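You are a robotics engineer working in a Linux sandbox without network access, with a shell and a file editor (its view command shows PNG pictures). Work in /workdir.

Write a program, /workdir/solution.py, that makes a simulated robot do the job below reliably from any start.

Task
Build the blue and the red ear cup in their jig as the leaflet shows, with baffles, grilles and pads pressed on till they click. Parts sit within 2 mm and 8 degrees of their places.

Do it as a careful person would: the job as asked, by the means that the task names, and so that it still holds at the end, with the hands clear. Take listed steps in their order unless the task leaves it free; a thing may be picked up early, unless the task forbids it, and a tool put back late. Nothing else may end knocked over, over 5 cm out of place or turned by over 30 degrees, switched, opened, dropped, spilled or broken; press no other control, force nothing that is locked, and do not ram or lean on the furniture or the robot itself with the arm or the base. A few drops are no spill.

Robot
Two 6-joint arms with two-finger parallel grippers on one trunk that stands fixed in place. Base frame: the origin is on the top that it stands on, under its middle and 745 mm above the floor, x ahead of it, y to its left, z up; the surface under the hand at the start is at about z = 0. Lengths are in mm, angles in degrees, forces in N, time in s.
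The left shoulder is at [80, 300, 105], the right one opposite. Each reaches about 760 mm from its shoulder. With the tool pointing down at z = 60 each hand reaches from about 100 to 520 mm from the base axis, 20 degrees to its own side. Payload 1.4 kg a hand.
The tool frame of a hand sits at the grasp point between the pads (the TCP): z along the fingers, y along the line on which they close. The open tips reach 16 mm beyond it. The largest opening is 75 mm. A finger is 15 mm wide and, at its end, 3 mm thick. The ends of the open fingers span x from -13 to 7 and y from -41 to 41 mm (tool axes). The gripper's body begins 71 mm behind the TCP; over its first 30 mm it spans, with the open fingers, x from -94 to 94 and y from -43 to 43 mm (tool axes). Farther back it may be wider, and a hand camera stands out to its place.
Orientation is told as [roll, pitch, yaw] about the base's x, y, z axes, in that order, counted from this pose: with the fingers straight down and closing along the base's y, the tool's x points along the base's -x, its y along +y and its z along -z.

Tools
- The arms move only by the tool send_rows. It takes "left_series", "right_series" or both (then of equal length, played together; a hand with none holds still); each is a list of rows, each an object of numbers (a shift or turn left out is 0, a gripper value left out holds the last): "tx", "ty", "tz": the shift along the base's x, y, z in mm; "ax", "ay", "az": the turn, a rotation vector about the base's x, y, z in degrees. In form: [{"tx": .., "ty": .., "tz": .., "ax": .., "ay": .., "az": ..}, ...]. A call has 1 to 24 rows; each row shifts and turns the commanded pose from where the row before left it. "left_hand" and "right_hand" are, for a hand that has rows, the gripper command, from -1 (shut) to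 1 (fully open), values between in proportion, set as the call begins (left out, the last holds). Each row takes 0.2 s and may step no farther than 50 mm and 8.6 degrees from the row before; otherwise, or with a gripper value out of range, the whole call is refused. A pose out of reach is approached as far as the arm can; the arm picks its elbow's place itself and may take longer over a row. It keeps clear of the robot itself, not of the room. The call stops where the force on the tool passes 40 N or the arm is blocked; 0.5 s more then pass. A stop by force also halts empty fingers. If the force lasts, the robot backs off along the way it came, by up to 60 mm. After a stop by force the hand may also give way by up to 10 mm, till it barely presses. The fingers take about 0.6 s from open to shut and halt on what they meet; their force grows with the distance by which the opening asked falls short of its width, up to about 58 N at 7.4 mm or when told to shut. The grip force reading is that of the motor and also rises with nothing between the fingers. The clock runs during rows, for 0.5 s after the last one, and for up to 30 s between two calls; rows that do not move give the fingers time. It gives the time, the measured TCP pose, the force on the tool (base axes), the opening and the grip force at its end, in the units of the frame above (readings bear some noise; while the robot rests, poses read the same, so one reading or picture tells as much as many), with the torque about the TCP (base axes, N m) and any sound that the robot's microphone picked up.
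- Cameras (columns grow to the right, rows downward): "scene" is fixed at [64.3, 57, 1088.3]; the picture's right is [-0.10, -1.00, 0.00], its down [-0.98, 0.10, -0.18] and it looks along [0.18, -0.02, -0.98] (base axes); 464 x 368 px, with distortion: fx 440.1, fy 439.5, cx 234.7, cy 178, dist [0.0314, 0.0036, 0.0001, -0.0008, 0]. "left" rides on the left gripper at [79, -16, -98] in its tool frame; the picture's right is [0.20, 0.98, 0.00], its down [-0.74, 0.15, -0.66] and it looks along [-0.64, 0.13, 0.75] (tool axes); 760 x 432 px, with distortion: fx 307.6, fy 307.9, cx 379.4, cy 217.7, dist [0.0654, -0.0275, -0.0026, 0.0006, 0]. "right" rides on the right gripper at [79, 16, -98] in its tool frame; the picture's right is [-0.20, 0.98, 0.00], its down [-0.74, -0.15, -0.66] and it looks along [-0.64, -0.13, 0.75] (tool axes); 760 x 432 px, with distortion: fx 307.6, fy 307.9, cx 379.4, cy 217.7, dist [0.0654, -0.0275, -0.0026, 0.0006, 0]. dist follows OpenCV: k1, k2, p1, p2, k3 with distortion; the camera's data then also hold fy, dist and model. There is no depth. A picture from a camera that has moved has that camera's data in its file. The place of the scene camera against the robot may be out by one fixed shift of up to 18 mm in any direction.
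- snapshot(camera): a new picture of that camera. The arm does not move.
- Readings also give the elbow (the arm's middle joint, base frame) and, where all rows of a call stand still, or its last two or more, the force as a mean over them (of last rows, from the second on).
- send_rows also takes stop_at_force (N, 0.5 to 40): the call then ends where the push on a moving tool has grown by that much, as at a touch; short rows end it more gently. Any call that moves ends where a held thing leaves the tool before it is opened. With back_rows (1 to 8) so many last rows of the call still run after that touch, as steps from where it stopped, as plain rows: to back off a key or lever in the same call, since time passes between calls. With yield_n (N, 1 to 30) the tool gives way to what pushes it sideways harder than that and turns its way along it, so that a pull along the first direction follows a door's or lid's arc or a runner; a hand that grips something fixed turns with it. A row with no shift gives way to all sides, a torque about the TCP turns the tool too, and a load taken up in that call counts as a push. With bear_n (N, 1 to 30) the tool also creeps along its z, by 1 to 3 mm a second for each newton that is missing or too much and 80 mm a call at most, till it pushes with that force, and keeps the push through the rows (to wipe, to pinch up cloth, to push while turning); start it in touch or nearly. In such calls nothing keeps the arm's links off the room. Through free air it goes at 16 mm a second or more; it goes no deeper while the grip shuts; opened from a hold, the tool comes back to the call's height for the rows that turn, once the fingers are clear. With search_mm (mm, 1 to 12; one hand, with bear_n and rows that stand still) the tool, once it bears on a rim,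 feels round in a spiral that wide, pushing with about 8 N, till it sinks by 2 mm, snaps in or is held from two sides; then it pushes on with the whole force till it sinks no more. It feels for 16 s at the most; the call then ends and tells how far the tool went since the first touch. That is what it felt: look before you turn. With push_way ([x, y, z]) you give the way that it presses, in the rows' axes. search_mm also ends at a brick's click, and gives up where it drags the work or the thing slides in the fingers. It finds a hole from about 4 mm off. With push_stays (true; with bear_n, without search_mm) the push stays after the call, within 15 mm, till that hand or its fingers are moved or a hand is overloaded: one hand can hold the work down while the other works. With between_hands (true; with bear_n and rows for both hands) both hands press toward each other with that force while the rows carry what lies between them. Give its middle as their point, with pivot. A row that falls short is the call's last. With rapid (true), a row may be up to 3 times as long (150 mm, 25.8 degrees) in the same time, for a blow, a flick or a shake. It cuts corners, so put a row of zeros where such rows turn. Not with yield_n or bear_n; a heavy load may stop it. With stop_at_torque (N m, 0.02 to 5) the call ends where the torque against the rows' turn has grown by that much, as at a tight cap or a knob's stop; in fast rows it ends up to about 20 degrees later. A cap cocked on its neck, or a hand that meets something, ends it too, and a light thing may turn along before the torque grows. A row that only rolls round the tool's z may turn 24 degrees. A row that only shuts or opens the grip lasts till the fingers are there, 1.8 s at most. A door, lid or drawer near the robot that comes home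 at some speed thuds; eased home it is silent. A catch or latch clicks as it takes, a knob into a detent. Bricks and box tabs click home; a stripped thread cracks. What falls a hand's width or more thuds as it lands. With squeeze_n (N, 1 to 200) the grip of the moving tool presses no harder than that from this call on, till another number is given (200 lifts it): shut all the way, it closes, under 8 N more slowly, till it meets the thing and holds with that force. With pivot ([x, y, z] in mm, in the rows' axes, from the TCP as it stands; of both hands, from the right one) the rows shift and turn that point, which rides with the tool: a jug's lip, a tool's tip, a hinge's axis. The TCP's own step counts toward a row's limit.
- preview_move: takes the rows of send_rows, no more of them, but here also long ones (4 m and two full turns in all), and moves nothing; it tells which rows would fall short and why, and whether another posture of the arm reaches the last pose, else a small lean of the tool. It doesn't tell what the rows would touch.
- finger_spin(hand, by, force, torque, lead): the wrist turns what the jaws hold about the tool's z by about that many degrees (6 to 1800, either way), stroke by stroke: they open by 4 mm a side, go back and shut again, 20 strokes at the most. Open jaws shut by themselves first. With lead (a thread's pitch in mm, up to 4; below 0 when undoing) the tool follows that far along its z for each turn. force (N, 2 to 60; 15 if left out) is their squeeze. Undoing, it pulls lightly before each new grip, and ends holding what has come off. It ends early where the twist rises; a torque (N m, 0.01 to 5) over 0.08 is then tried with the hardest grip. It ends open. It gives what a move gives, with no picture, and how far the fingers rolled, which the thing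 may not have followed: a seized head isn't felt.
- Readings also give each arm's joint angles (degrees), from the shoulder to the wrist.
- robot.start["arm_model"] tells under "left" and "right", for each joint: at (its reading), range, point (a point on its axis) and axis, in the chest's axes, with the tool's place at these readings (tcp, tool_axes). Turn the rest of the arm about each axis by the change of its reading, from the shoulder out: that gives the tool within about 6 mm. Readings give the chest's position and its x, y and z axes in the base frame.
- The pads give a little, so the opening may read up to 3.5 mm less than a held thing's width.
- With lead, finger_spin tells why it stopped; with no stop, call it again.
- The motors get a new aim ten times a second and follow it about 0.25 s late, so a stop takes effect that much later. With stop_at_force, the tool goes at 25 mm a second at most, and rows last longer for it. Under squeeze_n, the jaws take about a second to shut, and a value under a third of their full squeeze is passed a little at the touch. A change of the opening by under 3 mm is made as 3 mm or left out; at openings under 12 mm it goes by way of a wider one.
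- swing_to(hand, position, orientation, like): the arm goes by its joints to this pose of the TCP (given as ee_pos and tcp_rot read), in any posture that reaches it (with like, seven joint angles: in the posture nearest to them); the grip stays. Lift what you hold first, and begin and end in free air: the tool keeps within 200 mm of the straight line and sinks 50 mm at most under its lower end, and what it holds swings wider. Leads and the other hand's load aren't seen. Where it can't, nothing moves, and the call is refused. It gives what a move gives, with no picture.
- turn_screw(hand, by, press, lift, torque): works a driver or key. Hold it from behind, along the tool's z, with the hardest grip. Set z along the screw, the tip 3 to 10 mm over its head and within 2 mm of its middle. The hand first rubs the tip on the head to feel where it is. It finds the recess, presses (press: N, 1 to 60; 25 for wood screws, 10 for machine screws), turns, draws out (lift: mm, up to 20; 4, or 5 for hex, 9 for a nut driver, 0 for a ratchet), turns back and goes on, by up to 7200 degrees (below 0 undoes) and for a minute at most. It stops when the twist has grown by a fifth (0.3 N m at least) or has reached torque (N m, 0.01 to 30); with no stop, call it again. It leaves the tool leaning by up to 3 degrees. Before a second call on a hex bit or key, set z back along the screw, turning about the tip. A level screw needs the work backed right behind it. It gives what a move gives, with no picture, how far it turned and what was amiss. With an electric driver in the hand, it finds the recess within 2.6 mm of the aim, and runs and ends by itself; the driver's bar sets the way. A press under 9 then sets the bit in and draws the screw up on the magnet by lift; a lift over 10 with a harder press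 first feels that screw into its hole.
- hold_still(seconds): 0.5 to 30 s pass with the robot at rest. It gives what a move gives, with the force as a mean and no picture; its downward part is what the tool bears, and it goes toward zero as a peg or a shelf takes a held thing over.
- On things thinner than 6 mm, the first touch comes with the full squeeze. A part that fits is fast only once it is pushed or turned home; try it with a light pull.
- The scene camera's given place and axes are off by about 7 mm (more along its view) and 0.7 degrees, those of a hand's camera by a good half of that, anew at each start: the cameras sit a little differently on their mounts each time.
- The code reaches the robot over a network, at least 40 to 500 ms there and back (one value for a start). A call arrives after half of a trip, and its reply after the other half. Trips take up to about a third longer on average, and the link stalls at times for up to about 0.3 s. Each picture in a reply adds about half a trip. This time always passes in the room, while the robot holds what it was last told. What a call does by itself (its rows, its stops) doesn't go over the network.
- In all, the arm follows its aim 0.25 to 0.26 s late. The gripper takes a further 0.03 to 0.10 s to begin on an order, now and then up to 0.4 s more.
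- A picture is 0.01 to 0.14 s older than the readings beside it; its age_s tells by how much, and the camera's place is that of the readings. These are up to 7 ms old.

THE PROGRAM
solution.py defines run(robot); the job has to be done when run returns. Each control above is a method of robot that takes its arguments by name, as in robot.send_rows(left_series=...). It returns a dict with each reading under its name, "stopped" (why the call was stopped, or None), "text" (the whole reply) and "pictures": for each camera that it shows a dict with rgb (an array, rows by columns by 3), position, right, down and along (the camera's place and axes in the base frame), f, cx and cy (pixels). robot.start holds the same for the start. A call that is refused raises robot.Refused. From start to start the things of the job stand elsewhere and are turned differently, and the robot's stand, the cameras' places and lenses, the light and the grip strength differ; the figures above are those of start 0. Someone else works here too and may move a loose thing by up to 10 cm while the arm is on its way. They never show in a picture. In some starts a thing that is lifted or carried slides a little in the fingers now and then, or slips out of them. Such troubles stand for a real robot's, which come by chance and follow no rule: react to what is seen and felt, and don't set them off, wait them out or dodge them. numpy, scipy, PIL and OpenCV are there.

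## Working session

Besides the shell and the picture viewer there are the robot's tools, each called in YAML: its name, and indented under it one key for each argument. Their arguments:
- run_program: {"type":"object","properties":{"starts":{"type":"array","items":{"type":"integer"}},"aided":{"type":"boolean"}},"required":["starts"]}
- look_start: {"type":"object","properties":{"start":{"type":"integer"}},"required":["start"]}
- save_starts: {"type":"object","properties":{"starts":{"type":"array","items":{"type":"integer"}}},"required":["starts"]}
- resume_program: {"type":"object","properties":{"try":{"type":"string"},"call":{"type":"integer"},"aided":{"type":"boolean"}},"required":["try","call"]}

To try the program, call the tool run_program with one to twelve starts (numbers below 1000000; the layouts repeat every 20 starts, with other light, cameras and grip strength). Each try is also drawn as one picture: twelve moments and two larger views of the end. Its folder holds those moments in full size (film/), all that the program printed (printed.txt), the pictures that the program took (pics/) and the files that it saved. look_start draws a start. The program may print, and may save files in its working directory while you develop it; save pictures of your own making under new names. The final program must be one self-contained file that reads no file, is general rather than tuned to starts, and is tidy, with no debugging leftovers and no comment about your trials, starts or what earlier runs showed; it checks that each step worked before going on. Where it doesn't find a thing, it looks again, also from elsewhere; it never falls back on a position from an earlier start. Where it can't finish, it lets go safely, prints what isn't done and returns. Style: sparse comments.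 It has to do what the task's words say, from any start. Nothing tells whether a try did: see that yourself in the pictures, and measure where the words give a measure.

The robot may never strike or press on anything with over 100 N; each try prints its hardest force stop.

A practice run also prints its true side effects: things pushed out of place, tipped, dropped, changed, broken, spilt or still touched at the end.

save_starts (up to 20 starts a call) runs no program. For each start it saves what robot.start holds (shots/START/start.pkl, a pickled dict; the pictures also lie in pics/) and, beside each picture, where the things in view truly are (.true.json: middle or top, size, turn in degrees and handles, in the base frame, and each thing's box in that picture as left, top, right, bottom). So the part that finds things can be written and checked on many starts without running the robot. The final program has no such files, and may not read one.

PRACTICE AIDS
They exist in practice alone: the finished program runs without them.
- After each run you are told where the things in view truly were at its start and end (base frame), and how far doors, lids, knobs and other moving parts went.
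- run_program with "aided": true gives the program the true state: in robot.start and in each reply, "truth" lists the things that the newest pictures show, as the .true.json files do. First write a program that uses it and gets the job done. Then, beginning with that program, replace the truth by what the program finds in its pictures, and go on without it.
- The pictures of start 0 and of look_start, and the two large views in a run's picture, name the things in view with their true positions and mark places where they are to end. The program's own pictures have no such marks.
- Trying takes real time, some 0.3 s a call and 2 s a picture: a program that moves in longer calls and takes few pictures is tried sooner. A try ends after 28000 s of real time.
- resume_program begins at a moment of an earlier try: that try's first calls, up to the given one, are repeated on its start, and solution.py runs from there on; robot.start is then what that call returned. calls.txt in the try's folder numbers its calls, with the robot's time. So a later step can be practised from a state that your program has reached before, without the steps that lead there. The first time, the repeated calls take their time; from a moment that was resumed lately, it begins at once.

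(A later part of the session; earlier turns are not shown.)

```bash
cd /workdir; ls; wc -l src/*.py; cat src/a_base.py src/b_arm.py
```

```text
dev
lib
pics
runs
shots
solution.py
src
start0
surv
   101 src/a_base.py
   342 src/b_arm.py
   163 src/c_pic.py
   131 src/d_jig.py
   238 src/e_parts.py
   253 src/f_find.py
   190 src/g_survey.py
   241 src/h_grasp.py
   384 src/i_handle.py
   198 src/j_main.py
  2241 total
"""Builds the blue and the red ear cup in their jig, in the order of the leaflet."""
import heapq
from functools import cached_property

import cv2
import numpy as np
from scipy.ndimage import distance_transform_edt, gaussian_filter1d
from scipy.optimize import lsq_linear
from scipy.spatial.transform import Rotation

X, Y, Z = np.eye(3)


class Trouble(Exception):
    """A step went wrong, but can be tried again."""


def trace(*what):  # DEV
    pass  # DEV


def unit(v):
    return v / (np.linalg.norm(v, axis=-1, keepdims=True) + 1e-12)


def turn(degrees):
    return cv2.Rodrigues(np.radians(np.asarray(degrees, float)))[0]


def turn_of(R):
    return Rotation.from_matrix(R).as_rotvec(degrees=True)


def frame(R=None, p=(0, 0, 0)):
    T = np.eye(4)
    T[:3, 3] = p
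    if R is not None:
        T[:3, :3] = R
    return T


def inverse(T):
    return frame(T[:3, :3].T, -T[:3, :3].T @ T[:3, 3])


def apply(T, points):
    return np.asarray(points) @ T[:3, :3].T + T[:3, 3]


def shifted(T, v):
    return frame(T[:3, :3], T[:3, 3] + v)


def nudged(T, step):
    """T shifted by step[:3] and turned about its own origin by step[3:]."""
    return frame(turn(step[3:]) @ T[:3, :3], T[:3, 3] + step[:3])


def step_between(A, B):
    return np.r_[B[:3, 3] - A[:3, 3], turn_of(B[:3, :3] @ A[:3, :3].T)]


def angle_between(a, b):
    return np.degrees(np.arccos(np.clip(unit(a) @ unit(b), -1, 1)))


def turn_onto(a, b):
    axis = np.cross(a, b)
    return turn(unit(axis if np.linalg.norm(axis) > 1e-9 else X) * angle_between(a, b))


def nearest_rotation(M):
    u, _, v = np.linalg.svd(np.array(M, float))
    return u @ v


def hand_axes(heading, lean=0.0):
    """Fingers down, the camera facing the heading, the tips leaning that way."""
    return turn(Z * heading) @ turn(-Y * lean) @ np.diag([-1.0, 1.0, -1.0])


def ramp(value, low, high):
    return np.clip((value - low) / (high - low), 0, 1)


def ring(radius, z=0.0, count=48):
    a = np.arange(count) * 2 * np.pi / count
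    return np.c_[radius * np.cos(a), radius * np.sin(a), np.full(count, float(z))]


def spread(corners, counts, inset=0.08):
    """Points and directions along a chain of straight edges."""
    corners = np.array(corners, float)
    points, ways = [], []
    for a, b, count in zip(corners, corners[1:], counts):
        t = inset + (1 - 2 * inset) * (np.arange(count) + 0.5) / count
        points.append(a + t[:, None] * (b - a))
        ways.append(np.tile(unit(b - a), (count, 1)))
    return np.vstack(points), np.vstack(ways)


# ---------------------------------------------------------------- arms

JOINTS = [0, 1, 3, 4, 5, 6]
# Degrees by which a motor's aim has to lead its joint, for either way.
FRICTION = np.array([[-0.42, -1.25, -0.95, -0.6, -0.62, -0.6], [0.38, 0.8, 0.8, 0.65, 0.58, 0.6]])
BREAKAWAY = 1.5  # the most that the shoulder needs to start downward
SCATTER = np.array([0.12, 0.2, 0.2, 0.12, 0.12, 0.15])
TAP_YIELD = np.array([0.26, 0.56, 0.47, 0.33, 0.34, 0.33])
TAP_LIMIT = np.array([3.2, 3.2, 3.2, 4, 4, 4])
# A link lags behind its motor by the backlash, and by a share of the motor's lead.
BACKLASH = np.array([0.075, 0.01, 0.025, 0.025, 0.02, 0.01])
FLEX = np.array([0.35, 0.066, 0.03, 0.063, 0.09, 0.13])
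LAG = BACKLASH + FLEX * np.ptp(FRICTION, axis=0) / 2
STIFFNESS = np.array([1.05, 1.05, 1.05, 0.13, 0.13, 0.13])  # N m for each degree of lead
FULL_GAP = 75.0
TIP = 16.0
# Spread of an arm's unknown errors: joint zeros, lag, sag, tool and foot (shift, turn).
ERROR_SPREAD = np.r_[0.6, 0.7, 0.7, 4, 2, 2.5, [0.3] * 6, [0.25] * 4,
                     0.7, 0.7, 1.2, [0.3] * 3, [25.0] * 3, 0.25, 0.9]
SAG = np.array([0.3, 0.35, 0.95, 0.8])  # degrees that the shoulder, elbow and wrist joints give under their load


def row_of(step):
    return dict(zip(("tx", "ty", "tz", "ax", "ay", "az"), map(float, step)))


class Arm:
    """One arm: its readings, its true pose as calibrated, and moves that allow for its friction."""

    def __init__(self, robot, side):
        self.robot, self.side = robot, side
        self.sign = 1 if side == "left" else -1
        start = robot.start
        model = start["arm_model"][side]
        chest = np.array(start["chest position"]) * Z
        self.zero = np.array(model["at"])[JOINTS]
        self.limits = np.array(model["range"])[JOINTS].T
        self.pivots = np.array(model["point"])[JOINTS] + chest
        self.axes = unit(np.array(model["axis"])[JOINTS])
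        self.rest = frame(nearest_rotation(np.array(model["tool_axes"]).T), model["tcp"] + chest)
        self.foot = self.pivots[0] * [1, 1, 0]
        self.given_mount = inverse(self.rest) @ camera_frame(start["pictures"][side])
        self.mount = self.given_mount.copy()
        self.errors = np.zeros(len(ERROR_SPREAD))
        self.gains = np.ones(3, np.float32)
        self.local = np.eye(4)
        self.lead = FRICTION.copy()
        self.slack = np.zeros(6)
        self.angles = self.zero.copy()
        self.read(start)
        self.aim = self.angles.copy()
        self.commanded, self.unsure = self.chain(self.aim)[0], False
        self.held = self.in_hand = self.width = self.parked = None
        self.snaps, self.calibrated = 0, False

    def chain(self, angles):
        """The tool's pose, its change per degree of each joint, and the joints' places."""
        R, t = np.eye(3), np.zeros(3)
        axes, pivots = np.empty((6, 3)), np.empty((6, 3))
        for i in range(6):
            axes[i], pivots[i] = R @ self.axes[i], R @ self.pivots[i] + t
            R = R @ turn(self.axes[i] * (angles[i] - self.zero[i]))
            t = pivots[i] - R @ self.pivots[i]
        T = frame(R, t) @ self.rest
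        return T, np.vstack([np.radians(np.cross(axes, T[:3, 3] - pivots)).T, axes.T]), pivots

    def modelled(self, angles, lag, errors):
        T, J, pivots = self.chain(angles)
        reach = [np.linalg.norm((p - self.foot)[:2]) for p in (pivots[1], pivots[2], pivots[4])]
        links = angles + errors[:6] - lag * (1 + errors[6:12])
        wrist = np.sum(J[3:].T * np.cross(Z, apply(T, [-40, 0, -120]) - pivots), 1)[3:5] / 100
        links[1:5] += (SAG + errors[12:16]) * np.r_[(reach[1] + 2 * reach[2]) / 800 - 1, (reach[2] - reach[1]) / 300 - 1, wrist]
        T = self.chain(links)[0] @ nudged(np.eye(4), errors[16:22])
        return nudged(frame(p=self.foot), np.r_[errors[22:], 0]) @ shifted(T, -self.foot)

    def pose_at(self, angles, lag=0.0):
        return self.local @ self.modelled(angles, lag, self.errors)

    @property
    def lag(self):
        lead = self.aim - self.ease()
        return BACKLASH * self.slack + FLEX * np.r_[np.clip(lead[0], -0.5, 0.5), lead[1:]]

    @property
    def pose(self):
        return self.pose_at(self.angles, self.lag)

    @property
    def heading(self):
        return np.degrees(np.arctan2(-self.pose[0, 1], self.pose[1, 1]))

    def distance_to(self, place):
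        return np.linalg.norm((place - self.foot)[:2])

    def solve(self, target, angles):
        """Joint angles for a true pose, and their distance from the joints' ends (below 0: out of reach)."""
        weight, angles = np.r_[1, 1, 1, 3, 3, 3], angles.copy()
        for _ in range(25):
            miss = step_between(self.pose_at(angles), target) * weight
            if np.abs(miss).max() < 0.03:
                return angles, min((angles - self.limits[0]).min(), (self.limits[1] - angles).min())
            J = self.chain(angles)[1] * weight[:, None]
            change = np.linalg.solve(J.T @ J + 0.01 * np.eye(6), J.T @ miss)
            angles += change * min(1, 30 / np.abs(change).max())
        return angles, -99.0

    def nearest(self, target, angles):
        """Joint angles that come nearest to a pose; at the joints' ends the tool leans rather than strays."""
        weight, angles = np.r_[1, 1, 1, 0.7, 0.7, 0.7], self.within_limits(angles, 1.3)
        for _ in range(12):
            miss = step_between(self.pose_at(angles), target) * weight
            J = np.vstack([self.chain(angles)[1] * weight[:, None], 0.1 * np.eye(6)])
            change = lsq_linear(J, np.r_[miss, np.zeros(6)], self.limits + [[1.2], [-1.2]] - angles, "bvls").x
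            angles = angles + change * min(1, 15 / (np.abs(change).max() + 1e-9))
            if np.abs(change).max() < 0.01:
                break
        return angles

    def follow(self, angles):
        self.slack = np.clip(self.slack + (angles - self.angles) / BACKLASH, -1, 1)
        self.angles = angles

    def refine(self, angles, seen, weight):
        """Joint angles that agree with both the given ones and a pose of the tool."""
        T, J, _ = self.chain(angles)
        J = J * weight[:, None]
        return angles + np.linalg.solve(J.T @ J + np.eye(6), J.T @ (step_between(T, seen) * weight))

    def read(self, reply, path=()):
        side, self.reply = self.side, reply
        R = Rotation.from_euler("xyz", reply[side + "_tcp_rot"], degrees=True).as_matrix() @ hand_axes(0)
        angles = self.refine(np.array(reply[side + "_joint angles"])[JOINTS],
                             frame(R, reply[side + "_ee_pos"]), np.r_[1, 1, 1, 0.7, 0.7, 0.7])
        for via in path:
            self.follow(np.where(np.abs(via - angles) > 0.7, via, self.angles))
        self.follow(angles)
        self.gap = reply[side + "_finger_gap"]
        self.force = np.array(reply[side + "_contact_force"])
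        self.moment = np.array(reply[side + "_moment"])

    def rows_to(self, aims):
        """Rows that lead the commanded pose through these aims; the robot counts shifts in tenths of a millimetre."""
        rows = []
        for aim in aims:
            following = self.chain(aim)[0]
            step = step_between(self.commanded, following)
            for left in range(int(max(np.linalg.norm(step[:3]) / 49, np.linalg.norm(step[3:]) / 8.5)) + 1, 0, -1):
                step = step_between(self.commanded, following) / left
                step = np.r_[step[:3].round(1), step[3:].round(2)]
                self.commanded = nudged(self.commanded, step)
                rows.append(row_of(step))
        return rows

    def listen(self, reply):
        self.snaps += any(line.startswith("heard") and ("snap" in line or "click" in line) for line in reply["text"].splitlines())
        return reply

    def within_limits(self, angles, margin=0.3):
        return np.clip(angles, self.limits[0] + margin, self.limits[1] - margin)

    def send(self, aims, path=(), gap=None, **options):
        """Commands these motor aims, one row each; tells why they were not reached, if so."""
        if gap is not None:
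            options[self.side + "_hand"] = float(np.clip(2 * gap / FULL_GAP - 1, -1, 1))
        before = self.angles  # DEV
        aims = self.within_limits(np.array(aims))
        rows, upset = self.rows_to(aims), None
        while rows and not upset:
            reply = self.robot.send_rows(**{self.side + "_series": rows[:24]}, **options)
            rows, upset = rows[24:], reply["stopped"] or ("out of reach" if "out of reach" in reply["text"] else None)
            self.listen(reply)
        self.read(reply, () if upset else path)
        self.aim = aims[-1]
        trace("send", self, aims, before, reply, options)  # DEV
        if upset:
            self.aim, self.commanded, self.unsure = self.angles.copy(), self.chain(self.angles)[0], True
            if not reply["stopped"]:
                self.regain()
        return upset

    def regain(self):
        """Makes the commanded pose known again; the robot changes it where the arm falls short."""
        side, reply, here = self.side, self.reply, self.chain(self.angles)[0]
        outward = unit((here[:3, 3] - self.foot) * [1, 1, 0])
        for shift in (0 * Z, 4 * Z, 8 * Z + 4 * outward, 8 * Z - 4 * outward, 30 * Z):
            try:
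                swung = self.robot.swing_to(hand=side, position=list(map(float, reply[side + "_ee_pos"] + shift)),
                                            orientation=reply[side + "_tcp_rot"], like=reply[side + "_joint angles"])
            except self.robot.Refused:
                continue
            self.aim, self.commanded, self.unsure = self.angles, shifted(here, shift), False
            for _ in range(3):
                self.aim = self.refine(self.aim, self.commanded, np.full(6, 10.0))
            self.read(swung)
            trace("regained", side, shift, (self.aim - self.angles).round(2))  # DEV
            return

    def aims_for(self, path, care=0.0):
        """Motor aims that lead each joint by its friction, so that it comes to rest on the path."""
        aims, last = [], self.angles
        way = np.zeros(6)
        for angles in path:
            way = np.where(np.abs(angles - last) > 0.02, np.sign(angles - last), way)
            lead = np.where(way > 0, self.lead[1], np.where(way < 0, self.lead[0], self.lead.mean(0)))
            aims.append(self.within_limits(angles + lead + way * (LAG - care * SCATTER)))
            last = angles
        return aims, way

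    def learn(self, before, way):
        lead = self.aim - self.angles
        for j in np.flatnonzero(way):
            k = int(way[j] > 0)
            if (self.angles[j] - before[j]) * way[j] > 0.15 or (lead[j] - self.lead[k, j]) * way[j] > 0:
                self.lead[k, j] += 0.5 * (np.clip(lead[j], FRICTION[k, j] - 0.55, FRICTION[k, j] + 0.55) - self.lead[k, j])

    def run(self, path, gap=None, rest=0, care=0.0):
        """Follows a path of joint angles."""
        for i in range(0, len(path), 14):
            part = path[i:i + 14]
            aims, way = self.aims_for(part, care)
            aims += aims[-1:] * (rest if i + 14 >= len(path) else 0)
            before = self.angles if len(part) < 3 else part[-3]
            upset = self.send(aims, part, gap)
            if not upset:
                self.learn(before, way)
            elif upset != "out of reach" or np.abs(self.angles - part[-1]).max() > 4:
                raise Trouble("the %s arm was stopped (%s)" % (self.side, upset))

    def sweep(self, start, end):
        """Joint angles along an even turn of all joints."""
        fine = [self.chain(start + (end - start) * t)[0] for t in np.linspace(0, 1, 7)]
        steps = np.array([step_between(a, b) for a, b in zip(fine, fine[1:])])
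        count = int(6 * max(np.linalg.norm(steps[:, :3], axis=1).max() / 38,
                            np.linalg.norm(steps[:, 3:], axis=1).max() / 7.3)) + 1
        return [start + (end - start) * (i + 1) / count for i in range(count)]

    def allowed(self, aims):
        """Whether the robot would follow these aims without meeting itself, its fingers as open as they are."""
        poses = [self.chain(a)[0] for a in [self.aim] + aims[::-(len(aims) // 23 + 1)][::-1]]
        rows = [row_of(step_between(a, b)) for a, b in zip(poses, poses[1:])]
        return "every row is in reach" in self.robot.preview_move(**{self.side + "_series": rows})["text"]

    def move(self, target, pace=30.0, **options):
        """Takes the tool along a straight line."""
        begin, path = self.pose_at(self.angles), [self.angles]
        step = step_between(begin, target)
        count = int(max(np.linalg.norm(step[:3]) / pace, np.linalg.norm(step[3:]) / 6)) + 1
        for i in range(count):
            path.append(self.nearest(nudged(begin, step * (i + 1) / count), path[-1]))
        self.run(path[1:], **options)

    def ease(self):
        """The motor aims at which no joint is inclined to creep."""
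        return self.angles + FRICTION.mean(0)

    def tap(self, change, boost=0.0):
        """Turns joints by small angles with a short pulse, which is surer than a step against friction."""
        way = np.sign(change)
        wanted = np.abs(change) + (1 - self.slack * way) * BACKLASH
        pulse = way * np.minimum(np.ptp(FRICTION, axis=0) / 2 + 0.15 + wanted / TAP_YIELD + boost, TAP_LIMIT)
        return self.send([self.ease() + pulse, self.ease() + 0.5 * change])

    def settle(self, target, point=TIP * Z, across=0.5, along=0.7, tilt=1.5, tries=9):
        """Edges on till a point of the tool is where the target puts it; the wrist does the finest part."""
        tolerance = np.r_[across, across, along, tilt, tilt, 2 * tilt]
        offset, boost = frame(p=point), np.zeros(6)
        for attempt in range(tries + 1):
            now = self.pose @ offset
            miss = step_between(now, target @ offset) / tolerance
            worst = max(np.hypot(*miss[:2]), abs(miss[2]), np.hypot(*miss[3:5]), abs(miss[5]))
            if worst < 1 + 0.06 * attempt or attempt == tries:
                break
            J = self.chain(self.angles)[1]
            J[:3] += np.radians(np.cross(J[3:].T, now[:3, :3] @ point)).T
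            J /= tolerance[:, None]
            options = []
            for bits in range(1, 64):
                used = [j for j in range(6) if bits >> j & 1]
                change = np.zeros(6)
                change[used] = np.linalg.lstsq(J[:, used], miss, rcond=None)[0]
                scatter = (0.04 + 0.2 * np.abs(change[used]))
                options.append((np.sum((J @ change - miss) ** 2) + np.sum((J[:, used] * scatter) ** 2), bits, change))
            change, before = 0.85 * min(options)[2], self.angles
            boost = np.where(boost * change > 0, boost, 0)
            if self.tap(change, np.abs(boost)):
                break
            stuck = (self.angles - before) * np.sign(change) < 0.3 * np.abs(change)
            boost = np.where(stuck, boost + 0.3 * np.sign(change), 0)
        if attempt == tries:
            self.regain()
        trace("settle", self.side, attempt, (miss * tolerance).round(2))  # DEV
        return worst

    def dip(self):
        """Lowers the hand by the shoulder alone, or leans lightly on what is in the way; tells how far it sank."""
        aims, before = np.tile(self.ease(), (5, 1)), self.pose[2, 3]
        lever = -np.degrees(self.chain(self.angles)[1][2, 1]) / 1000
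        lead = BREAKAWAY + 2.5 * lever / STIFFNESS[1]
        aims[:, 1] = self.angles[1] + np.r_[np.linspace(FRICTION[1, 1], lead, 4), lead]
        self.send(aims)
        return before - self.pose[2, 3]

    def sink(self, depth):
        """Lowers the hand till it rests on something, which should be within about this depth; False if it never does."""
        for _ in range(6):
            sunk = self.dip()
            trace("dipped", round(sunk, 2), self.force)  # DEV
            depth -= sunk
            if sunk < 0.5 or depth < -6:
                break
        return sunk < 0.5

    def bear(self, force, point=TIP * Z, rows=4):
        """Pushes straight down at a point of the tool, with about this force beyond the joints' friction."""
        T, J, _ = self.chain(self.angles)
        torque = -force * np.degrees(J[2] + np.radians(np.cross(J[3:].T, T[:3, :3] @ point))[:, 2]) / 1000
        lead = torque / STIFFNESS
        aim = self.ease() + lead + np.clip(lead, -1, 1) * np.ptp(FRICTION, axis=0) / 2
        self.send([self.aim + (aim - self.aim) * min(i / rows, 1) for i in range(1, rows + 3)])

    def drift(self, point):
        """How a point moves for each millimetre of a dip."""
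        T, J, _ = self.chain(self.angles)
        way = J[:3, 1] + np.radians(np.cross(J[3:, 1], point - self.pose[:3, 3]))
        return way / -way[2]

    def fingers(self, gap, rest=3, **options):
        """Opens or shuts the hand, the joints at ease where they stand."""
        self.send([self.ease()] * rest, gap=gap, **options)

    def widen(self, gap):
        if not self.held and self.gap < gap - 3:
            self.fingers(gap, rest=4)

    def look(self):
        data = self.listen(self.robot.snapshot(camera=self.side))["pictures"][self.side]
        self.follow(self.refine(self.angles, camera_frame(data) @ inverse(self.given_mount), np.r_[0.5, 0.5, 0.5, 1, 1, 1]))
        picture = Picture(data, self)
        trace("picture", picture, data)  # DEV
        return picture
```

```bash
cd /workdir; cat src/i_handle.py
```

```text
# ---------------------------------------------------------------- taking and putting

# To feel the rim that guides a part: how far aside the part is set on it, and the radius of the edge that touches.
FEELERS = {"lens": (4.0, 4.8), "board": (5.5, 1.5), "driver": (4.0, 10.0)}
# Where to try, in steps along and across the view, till a part drops in.
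TRIES = [(0, 0), (0, 0), (-1, 0), (1, 0), (0, 0), (0, 1), (0, -1), (-2, 0), (2, 0), (0, 0), (-1, 1), (1, -1), (1, 1), (-1, -1)]
HOVER = 2.2
# Ways in which a part may have moved in the fingers: degrees about the grip, and millimetres toward the tips.
SLIPS = [(0, 0), (0, 4), (-12, 0), (12, 0), (-25, 0), (25, 0), (0, 8)]
# The opening of the fingers for pressing on a part.
PRESS_GAPS = {"shell": 50.5, "lens": 9, "board": 3, "baffle": 36, "driver": 26, "grille": 26, "pad": 41}
CLICKING = ("baffle", "grille", "pad")


def lose(bench, part):
    """Forgets a part that is not where it was believed to be; gives the trouble to raise."""
    if part in bench.parts:
        bench.parts.remove(part)
        bench.lost.append(part.middle)
    return Trouble("a %s is not where it was" % part.kind)


def beside(bench, part):
    return [p for p in bench.parts if p is not part and np.linalg.norm((p.middle - part.middle)[:2]) < 85]


def sight(bench, picture, part, reaches, leeway, least=0.35):
    """Fits a part afresh to one picture; False if it is not seen there."""
    before = part.pose
    part.fit([picture], reaches, leeway, beside(bench, part), slack=0.01)
    trace("sight", part, picture, step_between(before, part.pose))  # DEV
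    if part.agreement < least:
        part.pose = before
    return part.agreement >= least


def best_sight(bench, picture, part, guesses):
    """Fits a part from several (favour, pose, reaches, leeway); keeps the best fit and tells how good it is."""
    fits = []
    for favour, part.pose, reaches, leeway in guesses:
        sight(bench, picture, part, reaches, leeway, 0)
        fits.append((part.agreement + favour, part.agreement, part.pose))
    score, part.agreement, part.pose = max(fits, key=lambda fit: fit[0])
    return score


def gripping(arm):
    return arm.held is not None and abs(arm.gap - arm.width + 1.5) < 4.5


def sight_held(bench, arm, picture, afresh=True):
    """Measures how the part sits in the fingers, afresh or only if it has slid; True if it has."""
    part = arm.held
    believed = part.pose = picture.tool @ arm.in_hand
    if not gripping(arm):
        raise Trouble("a %s has slipped" % part.kind)
    middle = part.middle
    sight(bench, picture, part, (2, 1, 0.7), [1, 1, 0.8, 0.7, 0.7, 2], 0.25)
    fits = [(max(part.agreement, 0.3) + 0.13, part.pose)]
    for swing, slide in SLIPS if part.agreement < 0.5 else SLIPS[:1]:
        part.pose = picture.tool @ frame(turn(Y * swing), (TIP + slide) * Z) @ shifted(arm.in_hand, -TIP * Z)
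        sight(bench, picture, part, (5, 3, 2, 1, 0.7), [3, 3, 3, 6, 6, 6], 0)
        fits.append((part.agreement - abs(swing) / 400 - slide / 80, part.pose))
    part.pose = max(fits, key=lambda f: f[0])[1]
    slid = (np.linalg.norm(np.cross(part.middle - middle, unit(middle - picture.pose[:3, 3]))) > 0.6
            or np.linalg.norm(step_between(believed, part.pose)[3:]) > 2.5)
    trace("slid" if slid else "held", step_between(arm.in_hand, inverse(picture.tool) @ part.pose).round(1), np.round([f[0] for f in fits], 2))  # DEV
    if afresh or slid:
        arm.in_hand = inverse(picture.tool) @ part.pose
    part.pose = picture.tool @ arm.in_hand
    return slid


def in_cup(bench, colour, kind):
    return next((p for p in bench.parts if p.cup == colour and p.kind == kind), None)


def seat_of(bench, colour, kind):
    return bench.jig @ frame(p=(0, NEST_Y[colour], SEATS[kind]))


def look_at_cup(bench, arm, colour, afresh=True):
    """A picture, with the arm's pose made to agree with the jig and the cup in it."""
    picture, shell = arm.look(), in_cup(bench, colour, "shell")

    def agree(change):
        arm.local = change @ arm.local
        picture.update()
        if arm.held:
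            arm.held.pose = picture.tool @ arm.in_hand

    agree(np.eye(4))
    if afresh or not shell:
        near = [p for p in bench.parts if np.linalg.norm(p.middle - bench.jig[:3, 3]) < 150]
        seen, _, count, share = fit_jig(picture, bench.jig, (13, 9, 6, 4, 2, 2), [4, 4, 3, 0.7, 0.7, 0.7],
                                        lambda points: np.any([p.hides(picture, points) for p in near], 0))
        trace("anchor", count, round(share, 2), step_between(bench.jig, seen).round(2))  # DEV
        if count >= 40 and share > 0.4:
            agree(bench.jig @ inverse(seen))
    if shell:
        seat = shell.pose
        if sight(bench, picture, shell, (2, 1, 0.7), ([0.8, 0.8, 0.6] if afresh else [0.3, 0.3, 0.15]) + [0.05] * 3, 0.3):
            agree(frame(p=(seat - shell.pose)[:3, 3]))
        shell.pose = seat
    return picture


def come_down(arm, target, across, along):
    """Lowers the hand to a pose without going beyond it; False if it does not get there."""
    for _ in range(2):
        arm.move(shifted(target, 3 * Z), pace=8, rest=1, care=1)
        worst = arm.settle(target, across=across, along=along)
        if worst < 2.7:
            break
    return worst < 5


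def as_gripped(part, in_hand):
    """How a part comes to lie between the pads as they shut on it."""
    middle = frame(p=Z * (GRIPS[part.kind][1] + 2))
    held = in_hand @ middle
    R = held[:3, :3]
    if part.kind == "board":
        wall = R[:, np.argmax(np.abs(R[1, :2]))]
        R = turn_onto(wall, Y * np.sign(wall[1])) @ R
    else:
        R = turn_onto(R[:, 2], R[:, 2] * [1, 0, 1]) @ R
    return frame(R, held[:3, 3] * [1, 0, 1]) @ inverse(middle)


def take(bench, part, move):
    arm, hold = move.arm, move.hold
    bench.park(bench.other(arm))
    tool = part.pose @ hold.tool
    bench.failed.append((part.kind, arm, tool))
    if not any(bench.go(arm, shifted(tool, way_out(tool) * up), move.opening) for up in (40, 32, 24)):
        raise Trouble("there is no clear way to a " + part.kind)
    picture = arm.look()
    if not sight(bench, picture, part, (4, 3, 2, 1), [5, 5, 1.5, 3, 3, 8], 0.35 if part.sought or part.kind == "grille" else 0.55):
        raise lose(bench, part)
    for other in beside(bench, part):
        if not other.cup:
            sight(bench, picture, other, (3, 2, 1), [4, 4, 1.5, 2, 2, 5], 0.5)
    tool = part.pose @ hold.tool
    arm.move(shifted(tool, way_out(tool) * (part.shape.height - GRIPS[part.kind][1] + 4.5)), pace=10, rest=2, care=1)
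    picture, believed = arm.look(), part.pose
    ray = part.middle - picture.pose[:3, 3]
    guesses = [(-0.03 * abs(up), shifted(believed, up * ray / ray[2]), (2, 1, 0.7), [2, 2, 1, 2, 2, 3]) for up in (0, 3, -3)]
    if best_sight(bench, picture, part, guesses) < 0.35:
        part.pose = believed
    if part.agreement < 0.15:
        raise lose(bench, part)
    if not come_down(arm, part.pose @ hold.tool, *((1.2, 0.9) if part.kind in ("shell", "pad") else (0.8, 0.5))):
        raise Trouble("the fingers do not get down to a " + part.kind)
    trace("miss", step_between(part.pose @ hold.tool @ frame(p=TIP * Z), arm.pose @ frame(p=TIP * Z)).round(1))  # DEV
    before, arm.held, arm.width = arm.pose, part, hold.width
    arm.in_hand = as_gripped(part, inverse(before) @ part.pose)
    arm.fingers(0, squeeze_n=GRIPS[part.kind][2], rest=7)
    trace("gripped", part.kind, hold.width, arm.gap)  # DEV
    if gripping(arm) and np.linalg.norm((arm.pose - before)[:2, 3]) < 3.5:
        arm.move(shifted(arm.pose, 22 * Z), pace=8, rest=2)
    if (arm.pose - before)[2, 3] < 10:
        arm.held = None
        arm.fingers(move.opening, rest=4)
        raise Trouble("the fingers caught on something by a " + part.kind)
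    sight_held(bench, arm, arm.look())
    bench.failed.pop()
    part.checked = False


def let_go(arm, up):
    """Stops leaning on the held part, opens and rises; opens wider if the fingers catch."""
    arm.send([arm.ease()] * 2)
    arm.held.pose = arm.pose @ arm.in_hand
    arm.held, low = None, arm.pose[2, 3]
    for wider in (LET_GO, 2 * LET_GO):
        if arm.pose[2, 3] < low + up / 3:
            arm.fingers(arm.width + wider, rest=4)
            arm.move(shifted(arm.pose, up * Z), pace=6, rest=2)


def carry(bench, arm, goal, heights=(28, 18)):
    """Takes the held part to over a pose; False if there is no clear way."""
    return any(bench.go(arm, shifted(goal, up * Z) @ inverse(arm.in_hand)) for up in heights)


def set_down(bench, arm, goal):
    """Sets the held part down on the mat."""
    part = arm.held
    sight_held(bench, arm, arm.look())
    tool = inverse(arm.in_hand)
    come_down(arm, shifted(goal, (3 - lowest_of(goal, part, tool, arm.width)) * Z) @ tool, 2.0, 1.0)
    arm.sink(4)
    let_go(arm, 35)
    if part.tilt < 12:
        part.pose = frame(turn_onto(part.pose[:3, 2], Z) @ part.pose[:3, :3], part.pose[:3, 3] * [1, 1, 0])
    if 12 < part.tilt < 172 or not sight(bench, arm.look(), part, (5, 3, 2, 1), [4, 4, 2, 8, 8, 8], 0.55):
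        lose(bench, part)


def off_seat(bench, picture, part, colour):
    """How far the part is from its seat, across the line of sight: sideways and upward."""
    miss = part.pose[:3, 3] - seat_of(bench, colour, part.kind)[:3, 3] + (part.pose[:3, 2] - Z) * part.shape.height
    ray = unit(part.middle - picture.pose[:3, 3])
    sideways = unit(np.cross(ray, Z))
    upward = np.cross(sideways, ray)
    return np.array([miss @ sideways, miss @ upward / upward[2]])


def rests_well(bench, picture, part, colour):
    sideways, upward = off_seat(bench, picture, part, colour)
    askew = angle_between(np.abs(part.pose[:3, 0] @ bench.jig[:3, :3]) * [1, 1, 0], Y) if part.kind == "board" else 0
    trace("rests", part.kind, (part.pose - seat_of(bench, colour, part.kind))[:3, 3].round(2), round(part.tilt, 1), round(sideways, 2), round(upward, 2), round(askew, 1))  # DEV
    return abs(sideways) < 1.6 and -2.5 < upward < MOUTHS[part.kind][2] + 0.6 and part.tilt < 3 + 45 / part.shape.radius and askew < 4


class Insertion:
    """Sets the held part, turned as R, into its place in the cup."""

    def __init__(self, bench, arm, colour, R):
        self.bench, self.arm, self.colour, self.part = bench, arm, colour, arm.held
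        self.seat = frame(R, seat_of(bench, colour, self.part.kind)[:3, 3])
        self.mouth, self.engaged, _ = MOUTHS[self.part.kind]
        self.clear = max(self.mouth, SHAPES["shell"].height - SEATS[self.part.kind] if self.part.kind != "shell" else 0)
        self.ray, self.felt = None, False

    def tool(self, shift):
        return shifted(self.seat, shift) @ inverse(self.arm.in_hand)

    @property
    def height(self):
        return (self.arm.pose @ self.arm.in_hand - self.seat)[2, 3]

    def look(self, afresh=False):
        picture = look_at_cup(self.bench, self.arm, self.colour, afresh)
        if sight_held(self.bench, self.arm, picture, afresh):
            self.felt = False
        self.ray = unit(self.part.middle - picture.pose[:3, 3])
        return picture

    def hover(self, shift, across):
        target = self.tool(shift)
        if np.linalg.norm((target - self.arm.pose)[:3, 3]) > 3.5:
            self.arm.move(target, pace=5, rest=1, care=1)
        self.arm.settle(target, self.arm.in_hand[:3, 3], across, 1.0, 1.2)

    def lift(self):
        self.arm.move(shifted(self.arm.pose, (self.mouth + HOVER - self.height) * Z), pace=3, rest=2)

    def approach(self):
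        bench, arm = self.bench, self.arm
        if not carry(bench, arm, self.seat, (self.clear + 22, self.clear + 14)):
            raise Trouble("there is no clear way to the %s cup" % self.colour)
        self.look(True)
        tool = self.tool((self.engaged + 1) * Z)
        if hand_cost(bench, tool, arm.width + LET_GO - 2, self.part) + lean_cost(tool) == np.inf:
            raise Trouble("a %s sits badly in the fingers" % self.part.kind)
        self.hover((self.clear + 5) * Z, 1.0)
        self.look(True)

    def feel(self):
        """Rests the part on the rim, whose height tells how far from the camera it is."""
        arm, (aside, radius) = self.arm, FEELERS[self.part.kind]
        side = min((way * unit(np.cross(self.ray, Z)) for way in (1, -1)),
                   key=lambda side: hand_cost(self.bench, self.tool(aside * side + self.mouth * Z), arm.width, self.part))
        self.hover(aside * side + (self.mouth + HOVER + 1) * Z, 0.8)
        arm.sink(HOVER + 1)
        self.look()
        edge = ring(radius) @ self.part.pose[:3, :3].T
        above = self.height + edge[edge @ side > 0, 2].min() - self.mouth
        trace("felt", round(above, 2), round(self.part.tilt, 1), (self.part.pose - self.seat)[:3, 3].round(1), self.ray.round(2))  # DEV
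        if abs(above) < 3.5 and (self.part.pose - self.seat)[:3, 3] @ side > 0.6 * aside:
            arm.in_hand = shifted(arm.in_hand, -above / self.ray[2] * self.ray @ arm.pose[:3, :3])
            self.felt = True
        self.lift()

    def line_up(self, offset):
        for _ in range(4):
            way = self.arm.drift(self.seat[:3, 3] + self.mouth * Z)
            self.hover(offset + self.mouth * Z - HOVER * way, 0.3)
            self.look()
            miss = (self.part.pose - self.seat)[:3, 3] + way * (self.height - self.mouth) - self.mouth * Z - offset
            trace("aim", offset.round(1), miss.round(2), round(self.height, 2), round(self.part.tilt, 1))  # DEV
            if np.linalg.norm(miss) < 0.45 and self.part.tilt < 2.5:
                break

    def run(self):
        """Lets go of the part once it has dropped past the rim."""
        self.approach()
        for count, (along, across) in enumerate(TRIES):
            if self.part.kind in FEELERS and (not self.felt or count % 5 == 4):
                self.feel()
            ahead = unit(self.ray * [1, 1, 0])
            self.line_up(0.6 * (along * ahead + across * np.cross(Z, ahead)))
            self.arm.sink(self.height)
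            self.look()
            trace("sunk", self.part.kind, count, (self.part.pose - self.seat)[:3, 3].round(2), round(self.part.tilt, 1))  # DEV
            if self.height < self.engaged and np.linalg.norm((self.part.pose - self.seat)[:2, 3]) < 3:
                return let_go(self.arm, self.clear + 16)
            self.lift()
        raise Trouble("a %s does not go into the %s cup" % (self.part.kind, self.colour))


def hand_over(bench, arm, colour, wanted):
    """Takes the empty hand over a cup, its fingers down and turned about as wanted; False if it can't."""
    place = seat_of(bench, colour, "shell")[:3, 3] + 68 * Z
    options = [(abs((heading - wanted + 90) % 180 - 90) / 15, frame(hand_axes(heading, 4), place))
               for _, heading in headings(arm, place)]
    tool = cheapest(options, lambda tool: posture_cost(bench, arm, tool, 0), lambda tool: robot_cost(bench, arm, tool))[1]
    return tool is not None and bench.go(arm, tool)


def seated(bench, arm, part, colour, votes):
    """Whether a part rests on its seat, by the votes of what was felt and of up to three views."""
    seat, made_out = seat_of(bench, colour, part.kind)[:3, 3], part.clicked
    for view in range(3):
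        if view and not hand_over(bench, arm, colour, arm.heading + 55):
            continue
        picture = look_at_cup(bench, arm, colour)
        believed, level = part.pose, frame(turn_onto(part.pose[:3, 2], Z) @ part.pose[:3, :3], seat)
        guesses = [(0, pose, (4, 2, 1, 0.7), [2, 2, 2, 6, 6, 6]) for pose in (shifted(level, 2 * Z), believed)]
        if best_sight(bench, picture, part, [(0.1, level, (1.5, 1, 0.7), [0.6, 0.6, 1, 0.7, 0.7, 4])] + guesses) > 0.45:
            made_out = True
            votes += 1 if rests_well(bench, picture, part, colour) else -1
        else:
            part.pose = believed
        if abs(votes) > 1:
            break
    if not made_out:
        raise lose(bench, part)
    return votes > 0


def press(bench, arm, part, colour, forces):
    """Presses on a part in the cup with growing force, till it clicks."""
    seat = seat_of(bench, colour, part.kind)
    R = hand_axes(arm.heading)
    tool = frame(R, np.r_[seat[:2, 3], part.pose[2, 3] + part.shape.height] - TIP * R[:, 2])
    arm.move(shifted(tool, max((arm.pose - tool)[2, 3], 8) * Z), pace=8, gap=PRESS_GAPS[part.kind], rest=2)
    before = arm.snaps
    come_down(arm, shifted(tool, (2.5 + part.tilt / 4) * Z), 0.8, 1.3)
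    arm.sink(3)
    for force in forces:
        if arm.snaps > before or arm.force[2] > 36:
            break
        arm.bear(force)
        trace("press", force, step_between(tool @ frame(p=TIP * Z), arm.pose @ frame(p=TIP * Z)).round(1), arm.force)  # DEV
    part.clicked |= arm.snaps > before and part.kind in CLICKING
    arm.bear(0, rows=3)
    arm.move(shifted(tool, 25 * Z), pace=8, rest=2)


def near_seat(bench, part, colour):
    miss = (part.pose - seat_of(bench, colour, part.kind))[:3, 3]
    return np.hypot(*miss[:2]) < 3 and abs(miss[2]) < 6 and part.tilt < 15


def send_home(bench, arm, part, colour, dropped_in):
    """Sees to it that a part that lies in the cup is home, and notes it."""
    part.checked = True
    home = seated(bench, arm, part, colour, int(dropped_in))
    for forces in ((2, 4), (4, 8, 12)):
        if not home and near_seat(bench, part, colour):
            # One finger is to meet the high side first.
            if part.tilt > 2 and hand_over(bench, arm, colour, np.degrees(np.arctan2(part.pose[1, 2], part.pose[0, 2])) + 90):
                look_at_cup(bench, arm, colour)
            press(bench, arm, part, colour, forces)
            home = seated(bench, arm, part, colour, 0)
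    if home and part.kind in CLICKING:
        for attempt in range(2):
            if not part.clicked and (not attempt or hand_over(bench, arm, colour, arm.heading + 70)):
                if attempt:
                    look_at_cup(bench, arm, colour)
                press(bench, arm, part, colour, (5, 10, 15, 20, 25, 30, 35, 40))
        home = part.clicked and seated(bench, arm, part, colour, 2)
    if not home:
        raise Trouble("a %s does not sit well in the %s cup" % (part.kind, colour))
    part.cup, part.pose = colour, frame(turn_onto(part.pose[:3, 2], Z) @ part.pose[:3, :3], seat_of(bench, colour, part.kind)[:3, 3])
    if part.kind == "baffle":
        in_cup(bench, colour, "shell").shape = CLOSED_CUP
        bench.covered += [p for p in bench.parts if p.cup == colour and p.kind != "shell"]
        bench.parts = [p for p in bench.parts if p not in bench.covered]
```

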